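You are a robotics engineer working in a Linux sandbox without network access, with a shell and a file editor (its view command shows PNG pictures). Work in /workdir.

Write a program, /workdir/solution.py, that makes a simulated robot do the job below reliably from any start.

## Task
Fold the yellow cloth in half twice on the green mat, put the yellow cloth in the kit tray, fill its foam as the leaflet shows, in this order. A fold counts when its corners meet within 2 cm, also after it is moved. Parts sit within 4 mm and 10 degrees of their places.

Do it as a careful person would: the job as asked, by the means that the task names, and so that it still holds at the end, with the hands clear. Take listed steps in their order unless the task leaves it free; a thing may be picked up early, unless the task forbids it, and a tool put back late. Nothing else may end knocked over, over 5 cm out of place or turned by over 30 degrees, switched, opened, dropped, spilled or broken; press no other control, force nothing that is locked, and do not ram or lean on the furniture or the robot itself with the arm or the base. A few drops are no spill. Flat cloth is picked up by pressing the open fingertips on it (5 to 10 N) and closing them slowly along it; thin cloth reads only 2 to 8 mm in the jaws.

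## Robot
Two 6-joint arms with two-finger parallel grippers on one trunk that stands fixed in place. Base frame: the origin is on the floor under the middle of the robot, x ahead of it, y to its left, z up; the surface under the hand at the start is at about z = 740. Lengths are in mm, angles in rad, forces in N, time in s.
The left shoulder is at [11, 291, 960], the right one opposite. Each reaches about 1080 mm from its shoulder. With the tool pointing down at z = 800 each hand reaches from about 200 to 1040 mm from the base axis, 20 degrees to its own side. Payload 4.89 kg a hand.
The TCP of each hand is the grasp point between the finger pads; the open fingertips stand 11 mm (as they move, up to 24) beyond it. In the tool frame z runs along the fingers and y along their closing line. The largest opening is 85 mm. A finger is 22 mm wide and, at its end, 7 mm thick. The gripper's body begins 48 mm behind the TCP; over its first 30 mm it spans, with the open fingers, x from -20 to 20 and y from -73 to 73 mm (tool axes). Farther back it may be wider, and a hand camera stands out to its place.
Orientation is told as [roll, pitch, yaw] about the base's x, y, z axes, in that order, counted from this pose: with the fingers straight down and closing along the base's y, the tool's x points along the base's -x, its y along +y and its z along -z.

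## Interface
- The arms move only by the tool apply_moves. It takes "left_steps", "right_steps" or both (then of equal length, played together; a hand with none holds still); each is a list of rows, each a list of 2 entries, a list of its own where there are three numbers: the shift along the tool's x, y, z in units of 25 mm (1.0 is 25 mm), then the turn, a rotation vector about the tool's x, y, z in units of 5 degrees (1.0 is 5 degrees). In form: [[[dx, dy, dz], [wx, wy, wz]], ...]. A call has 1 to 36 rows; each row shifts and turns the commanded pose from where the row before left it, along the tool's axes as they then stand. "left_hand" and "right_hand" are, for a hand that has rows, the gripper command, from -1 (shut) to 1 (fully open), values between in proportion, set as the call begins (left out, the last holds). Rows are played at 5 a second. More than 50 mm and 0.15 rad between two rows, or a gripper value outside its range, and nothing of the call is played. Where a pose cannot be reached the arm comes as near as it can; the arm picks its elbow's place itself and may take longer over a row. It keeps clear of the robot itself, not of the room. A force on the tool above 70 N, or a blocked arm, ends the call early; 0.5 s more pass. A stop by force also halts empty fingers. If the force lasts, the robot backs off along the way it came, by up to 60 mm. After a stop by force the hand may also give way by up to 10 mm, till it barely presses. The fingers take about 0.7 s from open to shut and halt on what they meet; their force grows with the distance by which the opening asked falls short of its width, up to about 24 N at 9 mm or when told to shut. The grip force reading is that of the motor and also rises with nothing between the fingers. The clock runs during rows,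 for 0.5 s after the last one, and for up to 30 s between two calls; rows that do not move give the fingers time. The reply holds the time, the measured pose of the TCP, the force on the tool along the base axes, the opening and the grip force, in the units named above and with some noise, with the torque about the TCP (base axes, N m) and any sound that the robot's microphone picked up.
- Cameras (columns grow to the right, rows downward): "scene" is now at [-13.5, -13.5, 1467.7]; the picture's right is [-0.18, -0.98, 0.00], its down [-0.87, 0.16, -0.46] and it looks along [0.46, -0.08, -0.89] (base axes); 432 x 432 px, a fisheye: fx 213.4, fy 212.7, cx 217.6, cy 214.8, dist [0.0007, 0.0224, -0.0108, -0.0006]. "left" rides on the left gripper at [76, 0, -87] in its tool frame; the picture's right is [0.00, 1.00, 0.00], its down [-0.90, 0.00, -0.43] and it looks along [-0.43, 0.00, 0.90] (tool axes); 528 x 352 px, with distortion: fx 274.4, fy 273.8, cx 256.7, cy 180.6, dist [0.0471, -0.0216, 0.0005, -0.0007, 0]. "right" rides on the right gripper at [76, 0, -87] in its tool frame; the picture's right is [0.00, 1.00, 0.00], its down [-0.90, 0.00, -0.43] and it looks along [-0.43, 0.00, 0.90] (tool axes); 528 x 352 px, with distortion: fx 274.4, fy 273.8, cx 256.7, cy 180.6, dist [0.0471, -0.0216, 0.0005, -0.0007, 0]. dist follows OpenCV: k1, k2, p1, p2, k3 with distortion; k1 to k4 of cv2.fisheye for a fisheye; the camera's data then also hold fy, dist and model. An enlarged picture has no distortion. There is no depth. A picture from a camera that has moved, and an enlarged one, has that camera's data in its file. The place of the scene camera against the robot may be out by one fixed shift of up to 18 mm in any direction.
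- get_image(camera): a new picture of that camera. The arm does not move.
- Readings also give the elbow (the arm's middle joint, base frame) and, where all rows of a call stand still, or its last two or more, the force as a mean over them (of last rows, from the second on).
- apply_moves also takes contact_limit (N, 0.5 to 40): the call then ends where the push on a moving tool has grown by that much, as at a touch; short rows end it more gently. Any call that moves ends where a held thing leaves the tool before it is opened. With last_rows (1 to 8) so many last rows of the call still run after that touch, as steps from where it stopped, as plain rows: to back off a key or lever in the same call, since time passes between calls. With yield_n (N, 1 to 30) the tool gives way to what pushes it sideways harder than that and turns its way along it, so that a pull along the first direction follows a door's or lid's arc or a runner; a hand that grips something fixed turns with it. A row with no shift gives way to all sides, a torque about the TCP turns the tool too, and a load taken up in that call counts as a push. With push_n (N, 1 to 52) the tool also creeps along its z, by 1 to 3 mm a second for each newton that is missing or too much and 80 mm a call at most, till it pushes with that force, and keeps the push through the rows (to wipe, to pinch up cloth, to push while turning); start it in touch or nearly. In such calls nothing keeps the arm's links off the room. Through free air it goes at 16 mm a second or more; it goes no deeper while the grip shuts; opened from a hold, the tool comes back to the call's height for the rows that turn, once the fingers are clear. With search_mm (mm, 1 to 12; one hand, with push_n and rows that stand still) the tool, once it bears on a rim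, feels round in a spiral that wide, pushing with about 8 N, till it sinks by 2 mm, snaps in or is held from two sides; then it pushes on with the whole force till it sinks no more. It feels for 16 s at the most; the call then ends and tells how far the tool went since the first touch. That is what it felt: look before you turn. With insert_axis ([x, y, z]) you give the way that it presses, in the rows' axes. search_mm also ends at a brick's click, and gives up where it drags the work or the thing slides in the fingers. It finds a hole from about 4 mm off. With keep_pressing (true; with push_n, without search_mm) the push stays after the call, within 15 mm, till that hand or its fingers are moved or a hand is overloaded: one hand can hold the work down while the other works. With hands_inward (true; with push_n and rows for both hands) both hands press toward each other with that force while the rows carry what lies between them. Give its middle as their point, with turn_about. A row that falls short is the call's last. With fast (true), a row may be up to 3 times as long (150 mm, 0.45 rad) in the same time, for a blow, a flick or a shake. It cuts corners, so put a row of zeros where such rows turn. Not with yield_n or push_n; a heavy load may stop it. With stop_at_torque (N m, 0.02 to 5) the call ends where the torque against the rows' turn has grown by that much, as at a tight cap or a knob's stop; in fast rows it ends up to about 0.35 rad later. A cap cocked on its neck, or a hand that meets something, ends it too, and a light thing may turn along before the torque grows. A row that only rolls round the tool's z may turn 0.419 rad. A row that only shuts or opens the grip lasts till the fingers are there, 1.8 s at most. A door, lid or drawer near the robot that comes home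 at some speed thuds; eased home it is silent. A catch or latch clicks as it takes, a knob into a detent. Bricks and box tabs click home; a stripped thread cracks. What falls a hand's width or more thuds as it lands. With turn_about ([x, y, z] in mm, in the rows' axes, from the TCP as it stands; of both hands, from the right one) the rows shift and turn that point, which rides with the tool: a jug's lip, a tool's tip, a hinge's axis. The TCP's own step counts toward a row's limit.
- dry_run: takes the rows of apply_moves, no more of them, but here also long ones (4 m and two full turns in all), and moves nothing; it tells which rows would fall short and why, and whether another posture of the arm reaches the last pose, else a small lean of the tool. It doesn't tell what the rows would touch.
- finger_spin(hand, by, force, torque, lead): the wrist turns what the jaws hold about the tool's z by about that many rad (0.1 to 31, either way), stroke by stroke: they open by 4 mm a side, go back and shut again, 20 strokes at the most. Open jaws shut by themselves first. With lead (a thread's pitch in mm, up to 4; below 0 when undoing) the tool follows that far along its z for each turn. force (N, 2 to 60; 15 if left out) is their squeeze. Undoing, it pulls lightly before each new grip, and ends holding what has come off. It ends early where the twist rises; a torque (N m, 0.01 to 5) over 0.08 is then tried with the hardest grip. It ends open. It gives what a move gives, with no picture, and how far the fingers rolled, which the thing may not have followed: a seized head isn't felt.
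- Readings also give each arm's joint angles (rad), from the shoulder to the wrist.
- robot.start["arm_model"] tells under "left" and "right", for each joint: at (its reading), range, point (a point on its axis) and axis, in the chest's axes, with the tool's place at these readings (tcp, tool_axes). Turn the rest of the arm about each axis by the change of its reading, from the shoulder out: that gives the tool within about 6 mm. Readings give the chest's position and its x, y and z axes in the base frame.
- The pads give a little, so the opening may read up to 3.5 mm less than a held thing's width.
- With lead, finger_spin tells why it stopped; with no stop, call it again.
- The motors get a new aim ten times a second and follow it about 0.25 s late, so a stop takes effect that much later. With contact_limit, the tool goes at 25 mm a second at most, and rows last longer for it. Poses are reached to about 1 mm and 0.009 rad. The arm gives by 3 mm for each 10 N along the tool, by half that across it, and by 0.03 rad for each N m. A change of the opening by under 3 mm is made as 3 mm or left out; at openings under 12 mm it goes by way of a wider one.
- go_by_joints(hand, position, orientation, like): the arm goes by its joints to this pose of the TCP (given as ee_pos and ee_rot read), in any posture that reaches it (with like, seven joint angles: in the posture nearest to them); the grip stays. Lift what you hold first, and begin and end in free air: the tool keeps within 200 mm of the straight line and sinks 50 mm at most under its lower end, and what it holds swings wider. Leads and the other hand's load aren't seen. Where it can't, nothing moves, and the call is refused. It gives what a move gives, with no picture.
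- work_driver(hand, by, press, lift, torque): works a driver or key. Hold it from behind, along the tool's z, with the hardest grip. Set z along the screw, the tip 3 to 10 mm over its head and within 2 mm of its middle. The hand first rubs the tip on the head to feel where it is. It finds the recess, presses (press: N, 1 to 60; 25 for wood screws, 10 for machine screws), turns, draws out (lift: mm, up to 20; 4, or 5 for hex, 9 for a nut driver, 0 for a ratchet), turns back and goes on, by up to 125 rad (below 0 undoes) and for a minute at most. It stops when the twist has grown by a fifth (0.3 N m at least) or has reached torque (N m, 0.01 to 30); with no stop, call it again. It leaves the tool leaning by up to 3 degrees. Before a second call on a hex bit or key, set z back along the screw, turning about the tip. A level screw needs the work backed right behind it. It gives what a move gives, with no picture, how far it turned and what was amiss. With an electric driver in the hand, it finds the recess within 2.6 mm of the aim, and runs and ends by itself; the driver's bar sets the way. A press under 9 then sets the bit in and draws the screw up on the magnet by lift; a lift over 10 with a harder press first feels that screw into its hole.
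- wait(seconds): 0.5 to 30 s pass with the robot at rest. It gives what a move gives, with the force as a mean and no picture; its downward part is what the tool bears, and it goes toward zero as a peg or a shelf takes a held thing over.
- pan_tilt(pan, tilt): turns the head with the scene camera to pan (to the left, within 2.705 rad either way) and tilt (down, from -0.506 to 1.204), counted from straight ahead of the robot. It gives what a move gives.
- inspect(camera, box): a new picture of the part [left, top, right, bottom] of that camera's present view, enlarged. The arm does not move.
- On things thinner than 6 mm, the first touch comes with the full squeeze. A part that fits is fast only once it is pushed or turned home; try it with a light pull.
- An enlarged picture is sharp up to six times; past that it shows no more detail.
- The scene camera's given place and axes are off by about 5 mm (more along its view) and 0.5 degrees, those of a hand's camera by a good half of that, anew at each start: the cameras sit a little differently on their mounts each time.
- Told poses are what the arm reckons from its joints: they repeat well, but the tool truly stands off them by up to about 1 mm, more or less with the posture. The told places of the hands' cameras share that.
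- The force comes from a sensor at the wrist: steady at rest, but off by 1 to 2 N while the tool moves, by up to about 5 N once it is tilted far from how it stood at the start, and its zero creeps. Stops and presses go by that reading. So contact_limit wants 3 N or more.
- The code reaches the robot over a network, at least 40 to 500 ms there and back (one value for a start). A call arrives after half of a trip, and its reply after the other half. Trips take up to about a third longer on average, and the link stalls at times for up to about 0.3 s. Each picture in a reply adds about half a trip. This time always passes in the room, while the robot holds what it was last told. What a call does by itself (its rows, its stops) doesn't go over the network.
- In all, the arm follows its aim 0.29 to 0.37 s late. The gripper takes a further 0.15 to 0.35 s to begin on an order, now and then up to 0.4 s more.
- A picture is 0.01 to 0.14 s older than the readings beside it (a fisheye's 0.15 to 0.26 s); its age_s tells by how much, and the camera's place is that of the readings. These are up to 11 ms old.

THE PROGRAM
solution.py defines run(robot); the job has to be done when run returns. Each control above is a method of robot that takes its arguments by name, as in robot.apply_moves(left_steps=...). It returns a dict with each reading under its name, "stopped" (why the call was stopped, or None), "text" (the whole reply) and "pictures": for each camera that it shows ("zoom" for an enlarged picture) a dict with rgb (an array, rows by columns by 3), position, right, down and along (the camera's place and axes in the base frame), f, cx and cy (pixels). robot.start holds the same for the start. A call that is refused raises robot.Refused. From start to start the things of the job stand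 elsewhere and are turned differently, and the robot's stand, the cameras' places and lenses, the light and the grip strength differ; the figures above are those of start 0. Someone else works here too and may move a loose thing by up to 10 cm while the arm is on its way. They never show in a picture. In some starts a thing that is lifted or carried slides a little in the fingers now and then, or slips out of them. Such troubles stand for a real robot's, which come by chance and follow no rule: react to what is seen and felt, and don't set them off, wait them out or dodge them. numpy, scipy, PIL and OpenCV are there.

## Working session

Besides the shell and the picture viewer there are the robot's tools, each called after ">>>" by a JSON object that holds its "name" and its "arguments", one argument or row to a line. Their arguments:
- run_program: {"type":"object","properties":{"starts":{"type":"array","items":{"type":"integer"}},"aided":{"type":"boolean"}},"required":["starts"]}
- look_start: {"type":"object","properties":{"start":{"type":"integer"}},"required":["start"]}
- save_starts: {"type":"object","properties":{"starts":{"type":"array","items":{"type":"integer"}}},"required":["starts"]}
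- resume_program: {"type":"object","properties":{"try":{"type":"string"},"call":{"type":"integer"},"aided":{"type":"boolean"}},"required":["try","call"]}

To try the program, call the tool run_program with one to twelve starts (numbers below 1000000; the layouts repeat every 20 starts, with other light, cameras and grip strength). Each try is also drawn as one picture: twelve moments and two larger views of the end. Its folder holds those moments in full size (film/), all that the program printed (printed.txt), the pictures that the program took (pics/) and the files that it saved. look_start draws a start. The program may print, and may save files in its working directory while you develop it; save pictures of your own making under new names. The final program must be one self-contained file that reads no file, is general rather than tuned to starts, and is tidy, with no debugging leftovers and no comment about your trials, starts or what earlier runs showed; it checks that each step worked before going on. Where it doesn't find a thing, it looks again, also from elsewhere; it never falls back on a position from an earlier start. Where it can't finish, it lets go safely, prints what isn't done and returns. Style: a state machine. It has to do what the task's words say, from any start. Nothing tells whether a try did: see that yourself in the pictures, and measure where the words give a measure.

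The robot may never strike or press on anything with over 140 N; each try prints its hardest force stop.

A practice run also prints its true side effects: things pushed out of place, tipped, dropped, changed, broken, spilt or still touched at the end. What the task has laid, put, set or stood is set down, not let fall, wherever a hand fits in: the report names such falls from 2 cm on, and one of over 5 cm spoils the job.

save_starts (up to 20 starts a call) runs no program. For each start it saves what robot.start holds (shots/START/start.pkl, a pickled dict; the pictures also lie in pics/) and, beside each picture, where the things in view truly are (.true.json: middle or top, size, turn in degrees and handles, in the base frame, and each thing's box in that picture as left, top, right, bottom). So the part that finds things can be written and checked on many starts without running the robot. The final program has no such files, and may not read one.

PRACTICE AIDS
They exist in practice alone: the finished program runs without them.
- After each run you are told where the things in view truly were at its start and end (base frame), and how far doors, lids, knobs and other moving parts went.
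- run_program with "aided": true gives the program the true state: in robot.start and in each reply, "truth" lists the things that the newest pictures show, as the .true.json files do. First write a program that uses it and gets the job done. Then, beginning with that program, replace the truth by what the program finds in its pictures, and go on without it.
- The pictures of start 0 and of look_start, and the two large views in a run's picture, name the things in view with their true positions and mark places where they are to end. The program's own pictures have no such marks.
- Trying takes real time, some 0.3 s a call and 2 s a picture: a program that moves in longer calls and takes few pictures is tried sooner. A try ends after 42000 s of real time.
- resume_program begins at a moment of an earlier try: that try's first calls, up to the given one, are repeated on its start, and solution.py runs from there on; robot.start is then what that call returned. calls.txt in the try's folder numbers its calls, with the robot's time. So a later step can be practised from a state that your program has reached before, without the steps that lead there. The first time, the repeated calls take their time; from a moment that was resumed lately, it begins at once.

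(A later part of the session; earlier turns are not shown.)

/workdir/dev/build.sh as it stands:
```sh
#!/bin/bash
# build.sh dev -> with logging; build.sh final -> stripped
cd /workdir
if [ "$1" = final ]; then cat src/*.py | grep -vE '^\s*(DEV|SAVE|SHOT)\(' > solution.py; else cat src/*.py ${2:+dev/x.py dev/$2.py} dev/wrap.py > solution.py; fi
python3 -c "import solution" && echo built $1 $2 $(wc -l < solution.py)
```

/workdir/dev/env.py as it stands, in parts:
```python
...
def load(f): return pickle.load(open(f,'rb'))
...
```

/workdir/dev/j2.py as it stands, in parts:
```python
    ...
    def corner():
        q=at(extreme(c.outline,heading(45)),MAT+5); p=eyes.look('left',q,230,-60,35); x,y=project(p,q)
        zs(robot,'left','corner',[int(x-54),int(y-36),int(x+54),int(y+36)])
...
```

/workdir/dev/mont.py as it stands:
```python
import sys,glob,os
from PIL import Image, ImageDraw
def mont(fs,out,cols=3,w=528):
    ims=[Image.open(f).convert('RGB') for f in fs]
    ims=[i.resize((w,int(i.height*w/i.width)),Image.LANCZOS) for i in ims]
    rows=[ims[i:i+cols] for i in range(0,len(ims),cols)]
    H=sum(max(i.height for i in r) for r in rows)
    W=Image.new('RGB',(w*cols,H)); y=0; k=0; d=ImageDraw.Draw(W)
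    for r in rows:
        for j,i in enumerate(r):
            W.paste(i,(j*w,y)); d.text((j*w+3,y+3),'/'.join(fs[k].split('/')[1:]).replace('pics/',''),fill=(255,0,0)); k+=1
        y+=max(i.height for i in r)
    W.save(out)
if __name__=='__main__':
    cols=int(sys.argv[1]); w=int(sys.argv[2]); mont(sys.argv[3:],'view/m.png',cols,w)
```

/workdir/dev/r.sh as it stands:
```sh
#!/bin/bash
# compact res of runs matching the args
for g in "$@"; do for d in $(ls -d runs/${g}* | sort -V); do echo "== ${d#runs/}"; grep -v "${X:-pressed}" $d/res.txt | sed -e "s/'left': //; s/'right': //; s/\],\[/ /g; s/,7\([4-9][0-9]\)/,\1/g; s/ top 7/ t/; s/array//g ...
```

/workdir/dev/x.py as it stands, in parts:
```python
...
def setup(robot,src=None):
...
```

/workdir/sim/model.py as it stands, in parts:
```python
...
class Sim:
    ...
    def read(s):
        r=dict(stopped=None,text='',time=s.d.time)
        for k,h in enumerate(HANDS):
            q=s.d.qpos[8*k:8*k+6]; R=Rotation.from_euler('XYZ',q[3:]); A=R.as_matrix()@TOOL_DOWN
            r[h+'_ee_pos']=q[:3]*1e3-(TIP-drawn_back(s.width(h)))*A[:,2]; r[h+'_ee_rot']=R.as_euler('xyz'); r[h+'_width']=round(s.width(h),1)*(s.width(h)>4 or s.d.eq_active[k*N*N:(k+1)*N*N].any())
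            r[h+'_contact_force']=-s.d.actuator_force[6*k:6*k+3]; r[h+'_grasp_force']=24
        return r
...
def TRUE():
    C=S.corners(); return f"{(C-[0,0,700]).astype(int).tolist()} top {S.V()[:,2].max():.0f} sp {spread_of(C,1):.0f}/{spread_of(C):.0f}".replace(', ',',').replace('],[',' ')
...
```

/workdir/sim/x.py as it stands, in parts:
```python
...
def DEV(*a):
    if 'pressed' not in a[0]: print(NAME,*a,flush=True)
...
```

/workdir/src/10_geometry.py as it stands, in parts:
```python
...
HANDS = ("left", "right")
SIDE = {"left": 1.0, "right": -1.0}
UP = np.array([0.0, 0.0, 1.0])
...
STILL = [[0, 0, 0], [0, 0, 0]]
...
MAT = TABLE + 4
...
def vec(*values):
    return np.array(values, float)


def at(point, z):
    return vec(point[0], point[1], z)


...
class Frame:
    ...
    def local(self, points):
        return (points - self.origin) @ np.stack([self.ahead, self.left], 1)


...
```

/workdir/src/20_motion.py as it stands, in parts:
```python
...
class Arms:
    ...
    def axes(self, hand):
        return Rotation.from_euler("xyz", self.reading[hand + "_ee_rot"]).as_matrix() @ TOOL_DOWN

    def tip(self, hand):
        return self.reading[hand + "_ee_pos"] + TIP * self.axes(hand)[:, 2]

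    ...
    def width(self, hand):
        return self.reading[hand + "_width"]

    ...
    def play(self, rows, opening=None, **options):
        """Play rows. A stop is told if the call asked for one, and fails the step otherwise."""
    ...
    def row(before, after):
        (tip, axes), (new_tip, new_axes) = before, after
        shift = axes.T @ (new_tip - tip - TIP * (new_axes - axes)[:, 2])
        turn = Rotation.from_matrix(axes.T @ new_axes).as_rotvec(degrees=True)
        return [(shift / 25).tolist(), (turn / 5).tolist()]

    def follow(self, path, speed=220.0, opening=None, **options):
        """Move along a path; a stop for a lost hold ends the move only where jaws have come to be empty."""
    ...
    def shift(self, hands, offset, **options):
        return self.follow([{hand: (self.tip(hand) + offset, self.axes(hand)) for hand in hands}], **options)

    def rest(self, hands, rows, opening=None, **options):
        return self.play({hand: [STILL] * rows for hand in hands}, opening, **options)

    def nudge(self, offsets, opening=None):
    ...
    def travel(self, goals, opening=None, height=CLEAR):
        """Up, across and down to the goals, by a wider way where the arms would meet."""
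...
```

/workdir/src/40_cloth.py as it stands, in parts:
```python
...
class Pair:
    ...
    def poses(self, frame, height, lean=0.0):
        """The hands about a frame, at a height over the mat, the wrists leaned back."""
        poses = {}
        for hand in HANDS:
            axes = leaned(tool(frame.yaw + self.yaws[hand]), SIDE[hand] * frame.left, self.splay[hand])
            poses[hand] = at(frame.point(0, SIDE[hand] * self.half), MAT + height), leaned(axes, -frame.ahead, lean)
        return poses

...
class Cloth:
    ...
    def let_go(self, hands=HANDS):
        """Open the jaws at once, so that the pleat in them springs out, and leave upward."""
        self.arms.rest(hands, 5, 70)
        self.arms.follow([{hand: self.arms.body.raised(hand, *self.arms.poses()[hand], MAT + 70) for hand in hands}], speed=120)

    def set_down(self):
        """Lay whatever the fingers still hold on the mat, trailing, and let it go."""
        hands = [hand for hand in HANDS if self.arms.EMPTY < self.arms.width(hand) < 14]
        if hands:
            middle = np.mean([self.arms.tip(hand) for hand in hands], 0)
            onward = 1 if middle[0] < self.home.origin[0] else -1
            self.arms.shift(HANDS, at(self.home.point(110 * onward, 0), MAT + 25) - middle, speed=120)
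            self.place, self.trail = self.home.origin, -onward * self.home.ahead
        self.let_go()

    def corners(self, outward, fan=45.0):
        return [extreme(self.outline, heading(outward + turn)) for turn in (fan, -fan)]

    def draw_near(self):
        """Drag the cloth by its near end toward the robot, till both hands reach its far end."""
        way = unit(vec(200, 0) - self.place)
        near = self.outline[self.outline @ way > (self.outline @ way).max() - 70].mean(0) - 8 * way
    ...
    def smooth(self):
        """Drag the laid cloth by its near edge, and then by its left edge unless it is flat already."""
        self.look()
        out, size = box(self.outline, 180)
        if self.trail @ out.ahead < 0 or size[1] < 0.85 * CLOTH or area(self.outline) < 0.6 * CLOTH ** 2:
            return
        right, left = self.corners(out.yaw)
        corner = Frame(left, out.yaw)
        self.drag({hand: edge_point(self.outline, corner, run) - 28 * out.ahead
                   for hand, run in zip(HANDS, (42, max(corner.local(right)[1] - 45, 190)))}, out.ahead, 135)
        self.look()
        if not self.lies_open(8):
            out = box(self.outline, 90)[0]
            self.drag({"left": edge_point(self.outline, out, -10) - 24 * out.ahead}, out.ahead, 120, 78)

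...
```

View /workdir/view/m.png

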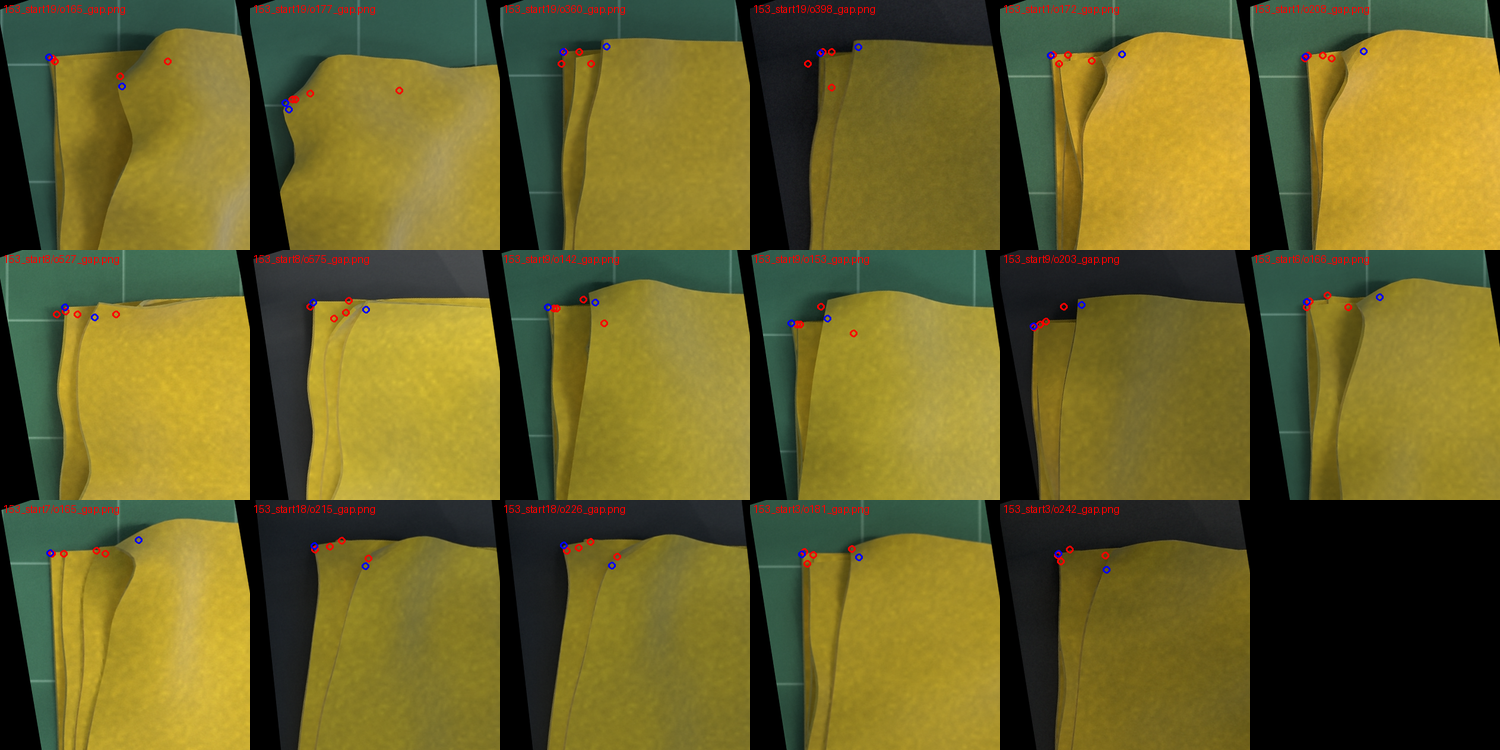

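```bash
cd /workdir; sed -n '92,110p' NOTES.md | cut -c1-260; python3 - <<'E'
import re,glob,numpy as np
for d in sorted(glob.glob('/workdir/runs/15[23]_*')+glob.glob('/workdir/runs/134_*')):
    out=[]
    for l in open(d+'/res.txt'):
        m=re.search(r'^(\d+) +(STATE fold_once|met|laid|STATE fill|STATE stow).*?(\[\[.*\]\])',l)
        if not m: continue
        C=np.array(eval(m[3]))
        if m[2]=='STATE fold_once': continue
        y=C[:,1].max()-C[:,1]
        if y.max()>200: out.append('| f1 '+str(np.where(y>150,y-300,y))); continue
        out.append(f'{m[1]} {m[2][-4:]} {y}')
    print(d[14:],*out)
E
```

```text
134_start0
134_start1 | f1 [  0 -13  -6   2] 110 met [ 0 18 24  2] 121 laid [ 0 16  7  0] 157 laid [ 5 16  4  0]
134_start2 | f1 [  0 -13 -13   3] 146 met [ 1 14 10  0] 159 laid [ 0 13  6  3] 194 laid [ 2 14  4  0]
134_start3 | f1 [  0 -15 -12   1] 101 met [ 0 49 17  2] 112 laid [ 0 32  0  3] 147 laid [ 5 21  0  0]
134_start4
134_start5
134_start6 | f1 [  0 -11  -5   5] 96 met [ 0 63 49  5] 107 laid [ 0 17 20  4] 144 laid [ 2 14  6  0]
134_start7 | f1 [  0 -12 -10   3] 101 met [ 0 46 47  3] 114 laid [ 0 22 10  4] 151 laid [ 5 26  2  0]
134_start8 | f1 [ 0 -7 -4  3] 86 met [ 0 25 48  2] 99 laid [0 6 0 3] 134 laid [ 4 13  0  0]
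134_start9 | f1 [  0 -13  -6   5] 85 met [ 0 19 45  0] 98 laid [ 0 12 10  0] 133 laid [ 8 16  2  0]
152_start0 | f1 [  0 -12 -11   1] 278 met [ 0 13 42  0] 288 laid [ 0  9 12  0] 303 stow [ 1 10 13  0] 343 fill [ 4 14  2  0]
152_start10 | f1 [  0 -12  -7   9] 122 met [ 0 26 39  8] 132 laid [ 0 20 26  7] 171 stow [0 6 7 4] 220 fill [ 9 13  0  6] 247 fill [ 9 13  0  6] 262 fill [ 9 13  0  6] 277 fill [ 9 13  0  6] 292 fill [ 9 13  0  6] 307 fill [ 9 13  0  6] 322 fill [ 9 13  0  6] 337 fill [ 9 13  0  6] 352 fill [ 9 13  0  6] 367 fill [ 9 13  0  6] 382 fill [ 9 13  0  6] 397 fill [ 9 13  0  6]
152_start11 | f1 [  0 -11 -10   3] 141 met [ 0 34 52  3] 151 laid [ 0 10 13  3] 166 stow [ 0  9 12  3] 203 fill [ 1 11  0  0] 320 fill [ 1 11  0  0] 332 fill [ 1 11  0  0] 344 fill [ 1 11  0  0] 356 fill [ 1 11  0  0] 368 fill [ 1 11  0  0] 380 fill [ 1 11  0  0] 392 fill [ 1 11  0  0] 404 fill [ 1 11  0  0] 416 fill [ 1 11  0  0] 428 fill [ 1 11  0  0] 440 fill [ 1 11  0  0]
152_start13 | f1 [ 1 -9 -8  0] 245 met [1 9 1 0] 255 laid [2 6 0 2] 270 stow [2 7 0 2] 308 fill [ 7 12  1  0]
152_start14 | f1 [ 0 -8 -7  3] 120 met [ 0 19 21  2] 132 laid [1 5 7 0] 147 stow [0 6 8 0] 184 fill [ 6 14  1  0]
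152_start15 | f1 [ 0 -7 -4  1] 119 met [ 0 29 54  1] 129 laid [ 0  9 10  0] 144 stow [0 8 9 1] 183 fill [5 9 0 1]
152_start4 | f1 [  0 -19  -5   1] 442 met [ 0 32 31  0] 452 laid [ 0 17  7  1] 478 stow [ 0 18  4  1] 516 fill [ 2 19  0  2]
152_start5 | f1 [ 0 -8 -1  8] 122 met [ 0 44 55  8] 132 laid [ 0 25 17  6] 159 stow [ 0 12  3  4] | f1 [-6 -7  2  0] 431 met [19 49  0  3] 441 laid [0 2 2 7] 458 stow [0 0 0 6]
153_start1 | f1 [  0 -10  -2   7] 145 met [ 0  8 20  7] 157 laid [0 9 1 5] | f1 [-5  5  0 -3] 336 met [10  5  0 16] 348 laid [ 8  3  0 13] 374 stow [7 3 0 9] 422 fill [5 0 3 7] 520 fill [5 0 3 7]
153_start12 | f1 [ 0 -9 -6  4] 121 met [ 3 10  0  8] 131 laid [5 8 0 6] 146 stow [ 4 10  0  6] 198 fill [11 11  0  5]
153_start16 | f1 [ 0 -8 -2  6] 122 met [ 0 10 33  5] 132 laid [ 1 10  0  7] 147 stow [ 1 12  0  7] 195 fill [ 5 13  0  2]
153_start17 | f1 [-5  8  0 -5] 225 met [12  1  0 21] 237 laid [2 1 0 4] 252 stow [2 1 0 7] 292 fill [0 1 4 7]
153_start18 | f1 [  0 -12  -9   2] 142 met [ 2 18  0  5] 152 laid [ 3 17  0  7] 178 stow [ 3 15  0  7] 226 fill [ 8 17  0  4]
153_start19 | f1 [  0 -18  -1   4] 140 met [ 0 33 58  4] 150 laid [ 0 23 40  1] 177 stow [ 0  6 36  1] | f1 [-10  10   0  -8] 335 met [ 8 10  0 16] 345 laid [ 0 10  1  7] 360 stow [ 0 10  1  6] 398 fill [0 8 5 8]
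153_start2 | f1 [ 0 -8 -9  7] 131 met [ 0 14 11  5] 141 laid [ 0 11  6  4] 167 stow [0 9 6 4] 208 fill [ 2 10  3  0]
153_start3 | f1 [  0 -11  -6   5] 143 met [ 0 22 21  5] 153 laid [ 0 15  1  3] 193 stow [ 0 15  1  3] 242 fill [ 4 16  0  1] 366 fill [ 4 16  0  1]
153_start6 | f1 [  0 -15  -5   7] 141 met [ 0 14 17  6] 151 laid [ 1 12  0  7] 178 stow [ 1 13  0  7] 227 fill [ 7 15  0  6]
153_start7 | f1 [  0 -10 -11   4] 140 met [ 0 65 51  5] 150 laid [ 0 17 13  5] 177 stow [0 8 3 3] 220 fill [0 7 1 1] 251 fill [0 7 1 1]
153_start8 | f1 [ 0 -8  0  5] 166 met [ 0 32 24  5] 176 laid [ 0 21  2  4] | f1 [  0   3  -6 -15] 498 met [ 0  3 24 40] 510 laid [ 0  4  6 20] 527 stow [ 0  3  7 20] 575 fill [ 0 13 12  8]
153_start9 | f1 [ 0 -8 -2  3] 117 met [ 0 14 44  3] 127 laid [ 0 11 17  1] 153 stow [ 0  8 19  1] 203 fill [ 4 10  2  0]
```

```bash
cd /workdir && export X='pressed\|tray\|find\|took\|down\|move\|check\|survey\|calib\|STATE\|dragged\|take'; dev/r.sh 153_start8 | cut -c1-110 | head -62;  grep -B7 "FAIL smooth\|FAIL fold_twice" runs/153_start8/log.txt | cut -c1-150; grep " tray" runs/153_start17/res.txt | head -4
```

```text
== 153_start8
33 mat 724.7 130.5 0.0
45 look 33038 231. 200. -22.7 672,286,45 611,240,45 788,169,45 808,329,45 t98 sp 216
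63 gap 222 1.0 2.5, 1.9 582,145,801 520,-25,822 577,-61,986 550,180,1005 top 1053 sp 277
69 look 60716 273. 271. 3.6 640,166,45 675,-44,49 878,-74,45 848,178,50 t72 sp 338
69 FAIL smooth the arms have no room
74 look 60718 272. 273. 3.9 640,166,45 675,-44,49 878,-74,45 848,178,50 t72 sp 338
90 gap 223 -1.0 2.5, 3.1 810,179,990 800,-70,1006 829,-88,827 808,177,816 top 1048 sp 313
96 look 65338 255. 284. -0.9710235595703125 529,178,45 501,-65,45 705,-105,45 715,175,45 t65 sp 333
99 look 65418 256. 285. -2.2 529,178,45 501,-65,45 705,-105,45 715,175,45 t65 sp 333
115 gap 266 1.0 2.5, 2.8 550,190,96 571,-61,821 566,-89,1006 554,199,1004 top 1049 sp 350
121 look 73944 263. 298. 1.6 638,193,46 653,-94,45 861,-97,45 853,195,48 t60 sp 366
134 look 86608 303. 297. 2.8 504,188,46 523,-98,45 818,-93,45 800,199,45 t55 sp 421
134 diagonals 823.4 3, 2, 4, 2
137 look 86491 303. 297. 2.7 504,188,46 523,-98,45 818,-93,45 800,199,45 t55 sp 421
137 diagonals 823.2 1, 3, 5, 2
154 hangs 2.5, 1.9 821,249,58 819,-28,58 812,-38,59 822,244,66 top 903 sp 287
155 laid 713,249,45 711,-43,47 712,-51,50 713,244,47 t66 sp 300
166 met 3.7, 1.9 713,248,45 707,216,54 710,224,51 713,243,47 t77 sp 34
172 zipped 3.7, 1.9 713,248,45 707,215,53 710,224,51 713,243,47 t77 sp 34
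175 hangs 3.7, 1.9 824,249,55 832,228,65 831,246,61 825,244,54 top 907 sp 25
176 laid 712,251,45 711,230,50 708,249,49 713,247,46 t71 sp 22
183 FAIL fold_twice stopped in row 1 left hand: the held thing left the tool; the commanded pose is now the me
192 look 17201 146. 162. -35.2 837,187,45 839,133,45 854,168,51 850,170,45 t84 sp 54
215 look 16592 132. 169. -44.2 809,165,45 816,99,45 827,134,49 827,138,45 t90 sp 66
238 look 14064 174. 120. 37.5 762,140,45 763,78,45 778,111,49 779,114,45 t96 sp 62
253 gap 80 1.0 2.8, 4.0 600,73,892 557,-1,1038 573,2,1006 579,93,940 top 1056 sp 169
262 look 17329 161. 150. 3.5 760,60,58 906,5,45 846,2,45 802,77,55 t88 sp 157
265 look 17322 161. 150. 3.5 760,60,58 906,5,45 846,2,45 802,77,55 t88 sp 157
280 gap 111 -1.0 4.7, 3.7 802,-24,876 827,38,968 814,39,941 817,-14,882 top 1059 sp 114
289 look 25697 204. 147. -7.2 636,-26,45 555,45,60 570,51,53 632,-27,45 t78 sp 109
292 look 25661 204. 147. -7.2 636,-26,45 555,45,60 570,51,53 632,-27,45 t78 sp 109
308 gap 116 1.0 2.8, 2.8 606,93,915 555,142,77 542,-8,810 561,-11,1006 top 1046 sp 275
314 look 46371 267. 234. -2.8 763,66,48 655,174,60 663,-8,45 868,-12,56 t72 sp 283
317 look 46179 268. 234. -3.1 763,66,48 655,174,60 663,-8,45 868,-12,56 t72 sp 283
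332 gap 204 -1.0 2.5, 2.5 797,139,93 789,165,969 799,-54,992 805,-58,831 top 1046 sp 277
338 look 58201 263. 252. -0.9340896606445312 734,141,45 553,169,54 524,-52,43 695,-50,45 t68 sp 285
341 look 58205 263. 252. -0.9290390014648438 734,141,45 553,169,54 524,-52,43 695,-50,45 t68 sp 285
357 gap 225 1.0 2.5, 2.5 585,193,993 556,178,802 531,-82,815 550,-55,1000 top 1045 sp 332
363 look 67506 253. 296. 0.27283498644828796 835,210,59 646,216,45 654,-78,46 852,-52,50 t67 sp 340
377 look 80894 301. 295. 0.9751531481742859 791,204,45 519,215,41 521,-78,46 815,-68,45 t72 sp 410
390 look 76609 284. 299. -0.8303146362304688 788,265,45 538,333,45 522,41,46 799,44,45 t72 sp 389
409 gap 276 -1.0 2.5, 2.5 815,188,802 819,205,1006 811,-88,991 801,-89,829 top 1045 sp 344
415 look 72542 255. 302. -3.4 729,189,51 518,201,46 529,-90,45 697,-88,45 t55 sp 343
418 look 72549 255. 302. -3.3 729,189,51 518,201,46 529,-90,45 697,-88,45 t55 sp 343
437 gap 281 1.0 2.5, 2.5 562,208,1005 571,187,806 560,-102,812 554,-78,1005 top 1045 sp 365
443 look 73924 257. 309. 1.3 850,205,45 637,189,45 654,-105,47 852,-76,51 t64 sp 367
457 look 86083 296. 302. 3.1 795,204,46 504,183,41 520,-104,47 811,-90,45 t59 sp 413
457 diagonals 820.3 3, 10, 9, 4
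470 look 85047 293. 304. 1.7 790,311,46 498,295,41 518,6,47 789,14,45 t57 sp 409
470 diagonals 808.0 5, 9, 6, 6
486 hangs 2.5, 1.9 825,250,64 827,247,61 808,-42,57 814,-33,75 top 902 sp 293
487 laid 710,249,54 712,246,53 712,-45,45 698,-36,46 t67 sp 294
498 met 4.0, 2.5 709,249,53 712,246,52 715,225,58 713,209,59 t80 sp 41
506 zipped 4.3, 1.9 708,250,52 711,246,52 714,227,57 712,210,58 t81 sp 41
509 hangs 4.3, 1.9 821,253,58 821,248,56 839,248,63 842,231,63 top 904 sp 31
510 laid 709,254,54 709,250,51 709,248,59 708,234,59 t68 sp 21
523 look 22762 155. 152. 0.0 707,254,53 708,251,50 707,247,60 707,234,59 t64 sp 21
527 gap seen 9.6 707,254,53 708,251,50 707,247,60 707,234,59 t64 sp 21
533 look 22804 155. 152. 0.0 707,254,53 708,251,50 707,247,60 707,234,59 t64 sp 21
547 shut 3.7, 9.6 707,252,54 708,249,51 705,241,61 704,229,61 t71 sp 24
549 behind 0.0 1.0 3.7, 9.6
     r [518.5, -287.9, 994.3] [-0.4 -0.1 39.8] F[0.1, -1.2, -0.5] w85.2 g0.1
     C [[640,166,745],[675,-44,749],[878,-74,745],[848,178,750]] top 772 sp 338
68 t=121.0 r=246 look>look>aim  {left_steps: 1}
     l [770.3, 81.0, 1063.0] [-4.4  6.  -0.9] F[-0.3, 0.2, 0.4] w85.2 g0.1
     C [[640,166,745],[675,-44,749],[878,-74,745],[848,178,750]] top 772 sp 338
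69 t=121.0 r=247 look>look>picture get_image {camera: left}
## look 60716 [273. 271.] 3.6 [[640,166,745],[675,-44,749],[878,-74,745],[848,178,750]] top 772 sp 338
## FAIL smooth the arms have no room
--
182 t=350.3 r=999 regrip>shut>tighten  {left_steps: 1, left_hand: -0.93}
     l [561.2, 235.4, 775.0] [ 35.2  -0.4 -90.1] F[1.3, 0.6, 1.6] w2.8 g31.0
     C [[712,251,745],[710,231,750],[708,249,749],[713,247,746]] top 768 sp 21
183 t=351.3 r=1002 regrip>shut>tighten  {left_steps: 1, left_hand: -1.0}
     l [561.3, 235.4, 775.0] [ 35.2  -0.4 -90.1] F[1.2, 0.8, 1.4] w3.1 g30.5
     STOP stopped in row 1 (left hand): the held thing left the tool; the commanded pose is now the measured one
     C [[712,251,745],[710,231,750],[708,249,749],[713,247,746]] top 768 sp 21
## FAIL fold_twice stopped in row 1 (left hand): the held thing left the tool; the commanded pose is now the measured one
39 rough tray [ 600.8 -245. ] [ 627.8 -236. ] 0.0 -651.0
255 tray 0.57 [ 637.7 -240.2  770. ] -0.18026414737976076
285 tray 0.56 [ 637.9 -240.5  770. ] -0.15997170608739925
295 tray 0.55 [ 637.6 -240.4  770. ] -0.09773941207320427
```

```bash
cd /workdir && python3 dev/mont.py 8 190 $(ls runs/153_start8/o*_look.png | head -32)
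```

```text
(no output)
```

View /workdir/view/m.png

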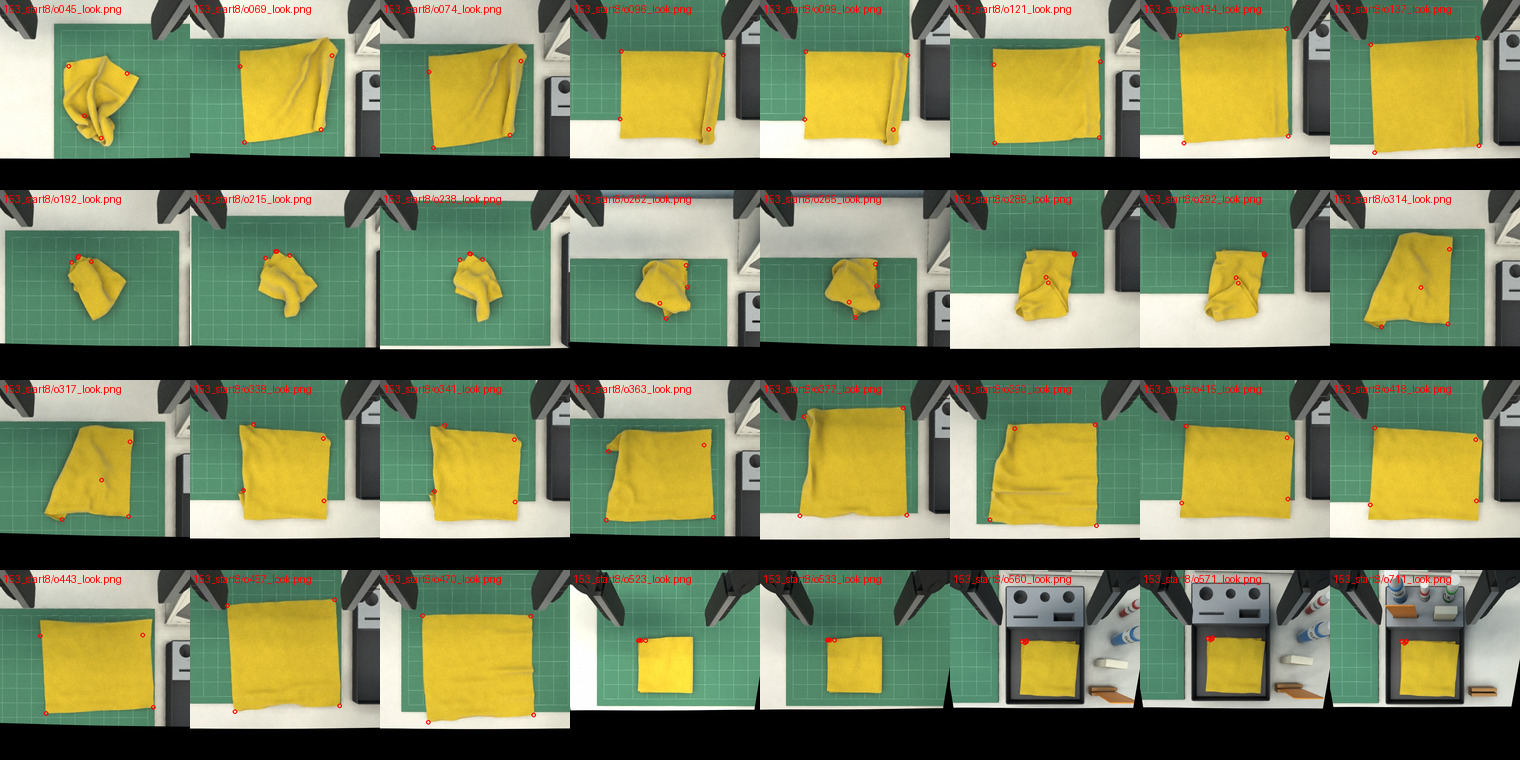

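```bash
cd /workdir && python3 - <<'E'
import glob,pickle
last=None
for f in sorted(glob.glob('runs/153_start17/p*.pkl')):
    t=pickle.load(open(f,'rb'))['truth'].get('kit tray')
    if t and t['centre']!=last: print(f,t['centre']); last=t['centre']
E
export X='pressed\|tray\|find\|took\|down\|move\|check\|survey\|calib\|STATE'; dev/r.sh 153_start17 | cut -c1-110 | head -24
```

```text
runs/153_start17/p003.pkl [630.0, -240.0, 755.0]
runs/153_start17/p067.pkl [637.0, -240.0, 755.0]
== 153_start17
33 mat 674.8 130.1 0.0
45 look 32209 232. 188. -12.9 721,175,45 654,143,45 838,77,45 859,221,45 t87 sp 219
59 take 2.4, 27.0, 7.2, 18.3 717,181,45 654,142,45 837,69,45 838,223,45 t87 sp 201
61 FAIL shake_out stopped in row 16 right hand: the held thing left the tool; the commanded pose is now the me
70 look 29411 186. 271. 39.3 578,192,66 494,169,45 522,92,45 736,59,45 t86 sp 266
82 take 6.5, 19.6, 1.9, 27.3 581,192,63 496,171,45 517,85,45 754,46,52 t78 sp 287
84 gap 273 -1.0 3.6, 1.6 867,36,839 818,175,987 788,141,960 829,-84,1041 top 1046 sp 265
93 look 48950 274. 275. 26.6 668,-15,45 531,162,54 555,129,46 426,-125,44 t78 sp 306
96 look 48896 274. 275. 26.6 668,-15,45 531,162,54 555,129,46 426,-125,44 t78 sp 306
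109 take 3.6, 26.9, 2.4, 26.5 651,-24,45 514,166,63 555,133,48 441,-115,42 t74 sp 291
111 gap 250 1.0 3.1, 2.4 528,-85,1014 524,151,997 508,222,936 499,-11,824 top 1046 sp 317
117 look 48680 248. 287. -36.1 803,-86,45 807,141,61 775,229,45 615,21,45 t78 sp 316
120 look 48576 248. 287. -36.1 803,-86,45 807,141,61 775,229,45 615,21,45 t78 sp 316
136 take 2.4, 26.8, 2.4, 26.8 803,-87,45 797,145,53 790,246,47 630,10,45 t80 sp 333
138 gap 270 -1.0 2.4, 2.4 816,-65,99 811,210,839 811,203,994 811,-92,1001 top 1045 sp 343
144 look 70086 256. 303. 3.8 723,-73,45 686,211,45 521,198,53 513,-95,45 t61 sp 352
147 look 70086 255. 303. 3.6 723,-73,45 686,211,45 521,198,53 513,-95,45 t61 sp 352
163 take 2.9, 3.3, 2.4, 26.6 702,-75,52 676,212,45 523,200,48 513,-95,45 t61 sp 348
165 gap 279 1.0 2.9, 2.4 516,-99,1006 504,194,992 511,209,814 504,-81,94 top 1046 sp 363
171 look 73834 261. 306. -2.5 803,-98,46 797,185,50 603,213,45 584,-82,45 t59 sp 370
179 dragged 5.8, -0.2, 6.8, 4.6, -0.1, 6.5 749,-93,45 767,196,45 475,220,45 453,-76,41 t51 sp 416
183 look 87979 301. 302. -3.9 745,-95,45 766,196,45 473,219,45 451,-72,41 t50 sp 415
183 diagonals 821.8 5, 7, 6, 9
```

```bash
cd /workdir && sed -n '/^59 /,/^67 /p' runs/153_start17/log.txt | cut -c1-150
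```

```text
59 t=89.2 r=153 pinch>close>tighten  {left_steps: 1, right_steps: 1, left_hand: -1.0, right_hand: -1.0}
     l [810.9, 211.3, 770.9] [ -0.4  -3.9 -92.8] F[0.3, -0.3, 0.5] w2.4 g27.0
     r [793.5, 57.5, 771.5] [-0.2 -4.  86.6] F[2.0, 0.5, 2.2] w7.2 g18.3
     C [[717,181,745],[654,142,745],[837,69,745],[838,223,745]] top 787 sp 201
##   take {'left': (2.4, 27.0), 'right': (7.2, 18.3)} [[717,181,745],[654,142,745],[837,69,745],[838,223,745]] top 787 sp 201
60 t=92.5 r=168 shake_out>shake_out  {left_steps: 13, right_steps: 13}
     l [504.2, 133.3, 1057.5] [  0.2  -4.2 -90.1] F[0.5, 0.6, 0.0] w2.4 g26.9
     r [504.2, -20.1, 1057.4] [ 0.2 -4.  89.6] F[0.3, 0.9, -0.9] w6.8 g17.5
     C [[489,173,803],[486,-41,800],[534,-43,1000],[516,144,1005]] top 1057 sp 296
61 t=96.0 r=183 shake_out>shake_out  {left_steps: 20, right_steps: 20, contact_limit: 3}
     l [504.5, 186.0, 1057.9] [  0.  -1. -90.] F[1.0, -0.3, -0.1] w2.4 g26.5
     r [505.2, -74.6, 1058.1] [-0.1 -0.7 90. ] F[1.0, 0.7, -0.4] w0.4 g0.1
     STOP stopped in row 16 (right hand): the held thing left the tool; the commanded pose is now the measured one
     C [[471,175,800],[493,167,745],[561,189,799],[532,199,1026]] top 1047 sp 285
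## FAIL shake_out stopped in row 16 (right hand): the held thing left the tool; the commanded pose is now the measured one
## STATE release [[471,175,800],[493,167,745],[561,189,799],[532,199,1026]] top 1047 sp 285
62 t=100.3 r=199 release>set_down  {left_steps: 17, right_steps: 17}
     l [720.2, 55.2, 792.2] [  0.   -0.9 -90. ] F[-0.6, 0.7, 0.0] w2.4 g26.9
     r [720.3, -204.9, 794.5] [-0.1 -0.5 90. ] F[-0.5, 0.5, 3.0] w0.0 g0.8
     C [[578,191,767],[494,169,745],[522,92,745],[728,68,746]] top 790 sp 255
63 t=103.2 r=208 release>set_down>let_go  {left_steps: 5, right_steps: 5, left_hand: 0.65, right_hand: 0.65}
     l [720.1, 55.3, 792.2] [ -0.1  -0.9 -90.1] F[-0.4, 0.7, 0.1] w70.3 g0.1
     r [720.2, -205.3, 793.1] [-0.1 -0.8 90. ] F[-0.5, 0.7, 0.3] w70.3 g0.0
     C [[578,192,766],[494,169,745],[522,92,745],[732,65,745]] top 788 sp 260
64 t=104.7 r=212 release>set_down>let_go  {left_steps: 4, right_steps: 4}
     l [720.0, 55.2, 837.9] [  0.   -0.9 -90.1] F[0.3, 0.7, 0.6] w70.3 g0.0
     r [720.0, -205.4, 838.5] [-0.1 -0.8 90. ] F[0.8, 0.9, -0.4] w70.3 g0.1
     C [[578,192,766],[494,169,745],[522,92,745],[736,59,745]] top 786 sp 266
## STATE inspect [[578,192,766],[494,169,745],[522,92,745],[736,59,745]] top 786 sp 266
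65 t=108.8 r=214 look>aim>travel  {left_steps: 17, right_steps: 17, left_hand: 1.0, right_hand: 1.0}
     l [660.5, 55.1, 1059.9] [-0.2 15.1  0. ] F[0.7, 0.2, 0.1] w85.2 g0.2
     r [519.7, -289.7, 993.9] [ 0.1 -0.2 40.1] F[0.9, -0.1, -0.5] w85.2 g0.0
     C [[578,192,766],[494,169,745],[522,92,745],[736,59,745]] top 786 sp 266
66 t=109.8 r=215 look>look>aim  {left_steps: 1}
     l [660.7, 55.2, 1059.8] [-0.2 15.1  0. ] F[0.6, 0.1, 0.1] w85.2 g0.1
     C [[578,192,766],[494,169,745],[522,92,745],[736,59,745]] top 786 sp 266
67 t=109.8 r=215 look>look>picture get_image {camera: left}
```

```bash
cd /workdir && python3 - <<'E'
p='src/40_cloth.py'; s=open(p).read()
a=s.index("    def set_down"); b=s.index("    def corners")
s=s[:a]+'''    def set_down(self):
        """Lay whatever the fingers still hold aloft on the mat, trailing, and let it go."""
        hands = [hand for hand in HANDS if self.arms.EMPTY < self.arms.width(hand) < 14 and self.arms.tip(hand)[2] > MAT + 30]
        if hands:
            for hand in set(HANDS) - set(hands):
                self.arms.shift([hand], vec(0, 40 * SIDE[hand], 20))
                self.arms.travel({hand: self.arms.PARK[hand]})
            middle = np.mean([self.arms.tip(hand) for hand in hands], 0)
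            onward = 1 if middle[0] < self.home.origin[0] else -1
            points = at(self.home.origin, max(middle[2], MAT + 60)), at(self.home.point(130 * onward, 0), MAT + 15)
            self.arms.follow([{hand: (self.arms.tip(hand) + point - middle, self.arms.axes(hand)) for hand in hands}
                              for point in points], speed=120)
            self.place, self.trail = self.home.origin, -onward * self.home.ahead
        self.let_go()

'''+s[b:]
s=s.replace("max(corner.local(right)[1] - 45, 190)","max(corner.local(right)[1] - 45, 205)")
open(p,'w').write(s)
p='src/20_motion.py'; s=open(p).read()
s=s.replace('''    def rest(self, hands, rows, opening=None, **options):
        return self.play({hand: [STILL] * rows for hand in hands}, opening, **options)
''','''    def rest(self, hands, rows, opening=None):
        with suppress(HoldLost):
            self.play({hand: [STILL] * rows for hand in hands}, opening)
''')
open(p,'w').write(s)
E
grep -n "rest(.*=" src/*.py
cat > dev/a2.py <<'E'
def run(robot):
    a,e,c,bay,s=setup(robot)
    def shake(name,offs):
        P=a.poses(); tr=[{h:(P[h][0]+vec(*o),P[h][1]) for h in HANDS} for o in [(0,0,0),*offs,(0,0,0)]+[(0,0,0)]*5]
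        a.play({h:[a.row(p[h],q[h]) for p,q in zip(tr,tr[1:])] for h in HANDS},fast=True); robot.get_image(camera='scene')
        DEV(name,[a.width(h) for h in HANDS],TRUE())
    DEV('start',TRUE())
    a.shift(HANDS,40*UP); shake('up',[])
    shake('x20',[(20,0,0),(20,0,0),(-20,0,0)]*3)
    shake('y25',[(0,25,0),(0,25,0),(0,-25,0)]*3)
    shake('x40',[(40,0,0),(-40,0,0)]*4)
    shake('z60',[(0,0,100),(0,0,0)]*3)
    shake('x40r',[(40,0,0),(40,0,0),(-40,0,0)]*3)
E
dev/build.sh dev a2
```

```text
src/20_motion.py:178:    def rest(self, hands, rows, opening=None):
built dev a2 1624
```

>>> {"name": "resume_program", "arguments": {
  "try": "153_start19",
  "call": 149,
  "aided": true
}}

```text
start 19: the program ran to its end; ended at 276 s after 15 calls; force stops 0; side effects: microfibre is still touched; picture: runs/154_start19/film.png
truly, at the start (base frame, mm): yellow cloth middle [769.0, 277.0, 758.0], its own corners [[729.0, 314.0, 745.0], [698.0, 250.0, 745.0], [883.0, 256.0, 746.0], [849.0, 394.0, 745.0]], 32% lying open; green mat top [725.0, 180.0, 744.0], turned 90.0 degrees; kit tray top [630.0, -190.0, 744.0], turned -90.0 degrees; blue spray bottle middle [684.0, -444.0, 789.0], turned -6.0 degrees; red primer bottle middle [615.0, -348.0, 774.0], turned 95.0 degrees; green wax tube middle [792.0, -429.0, 780.0], turned -177.0 degrees; pocket squeegee middle [559.0, -345.0, 789.0], turned -90.0 degrees; felt block middle [740.0, -362.0, 770.0], turned -123.0 degrees; kit tray middle [680.0, -190.0, 755.0], turned -90.0 degrees
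truly, at the end (base frame, mm): yellow cloth middle [828.0, 192.0, 870.0], its own corners [[828.0, 261.0, 799.0], [847.0, 246.0, 814.0], [835.0, 256.0, 800.0], [829.0, 263.0, 800.0]], 10% lying open; green mat top [725.0, 180.0, 744.0], turned 90.0 degrees; kit tray top [630.0, -190.0, 744.0], turned -90.0 degrees; kit tray middle [680.0, -190.0, 755.0], turned -90.0 degrees
```

```bash
cd /workdir && dev/r.sh 154
```

```text
== 154_start19
2 start 834,261,60 839,243,75 826,217,63 835,260,62 top 905 sp 45
5 up 3.5, 2.0 835,261,800 840,243,815 827,217,802 836,260,801 top 944 sp 45
7 x20 3.5, 2.0 837,262,800 849,243,816 842,250,801 838,262,801 top 944 sp 28
9 y25 3.5, 2.0 826,262,800 839,245,814 830,251,800 827,263,801 top 945 sp 26
11 x40 3.5, 2.0 829,262,99 841,244,814 835,252,800 830,263,801 top 945 sp 26
13 z60 3.5, 2.0 823,262,99 836,244,814 829,252,800 824,263,801 top 945 sp 27
15 x40r 3.5, 2.0 803,261,99 824,245,813 812,256,800 804,263,801 top 945 sp 30
```

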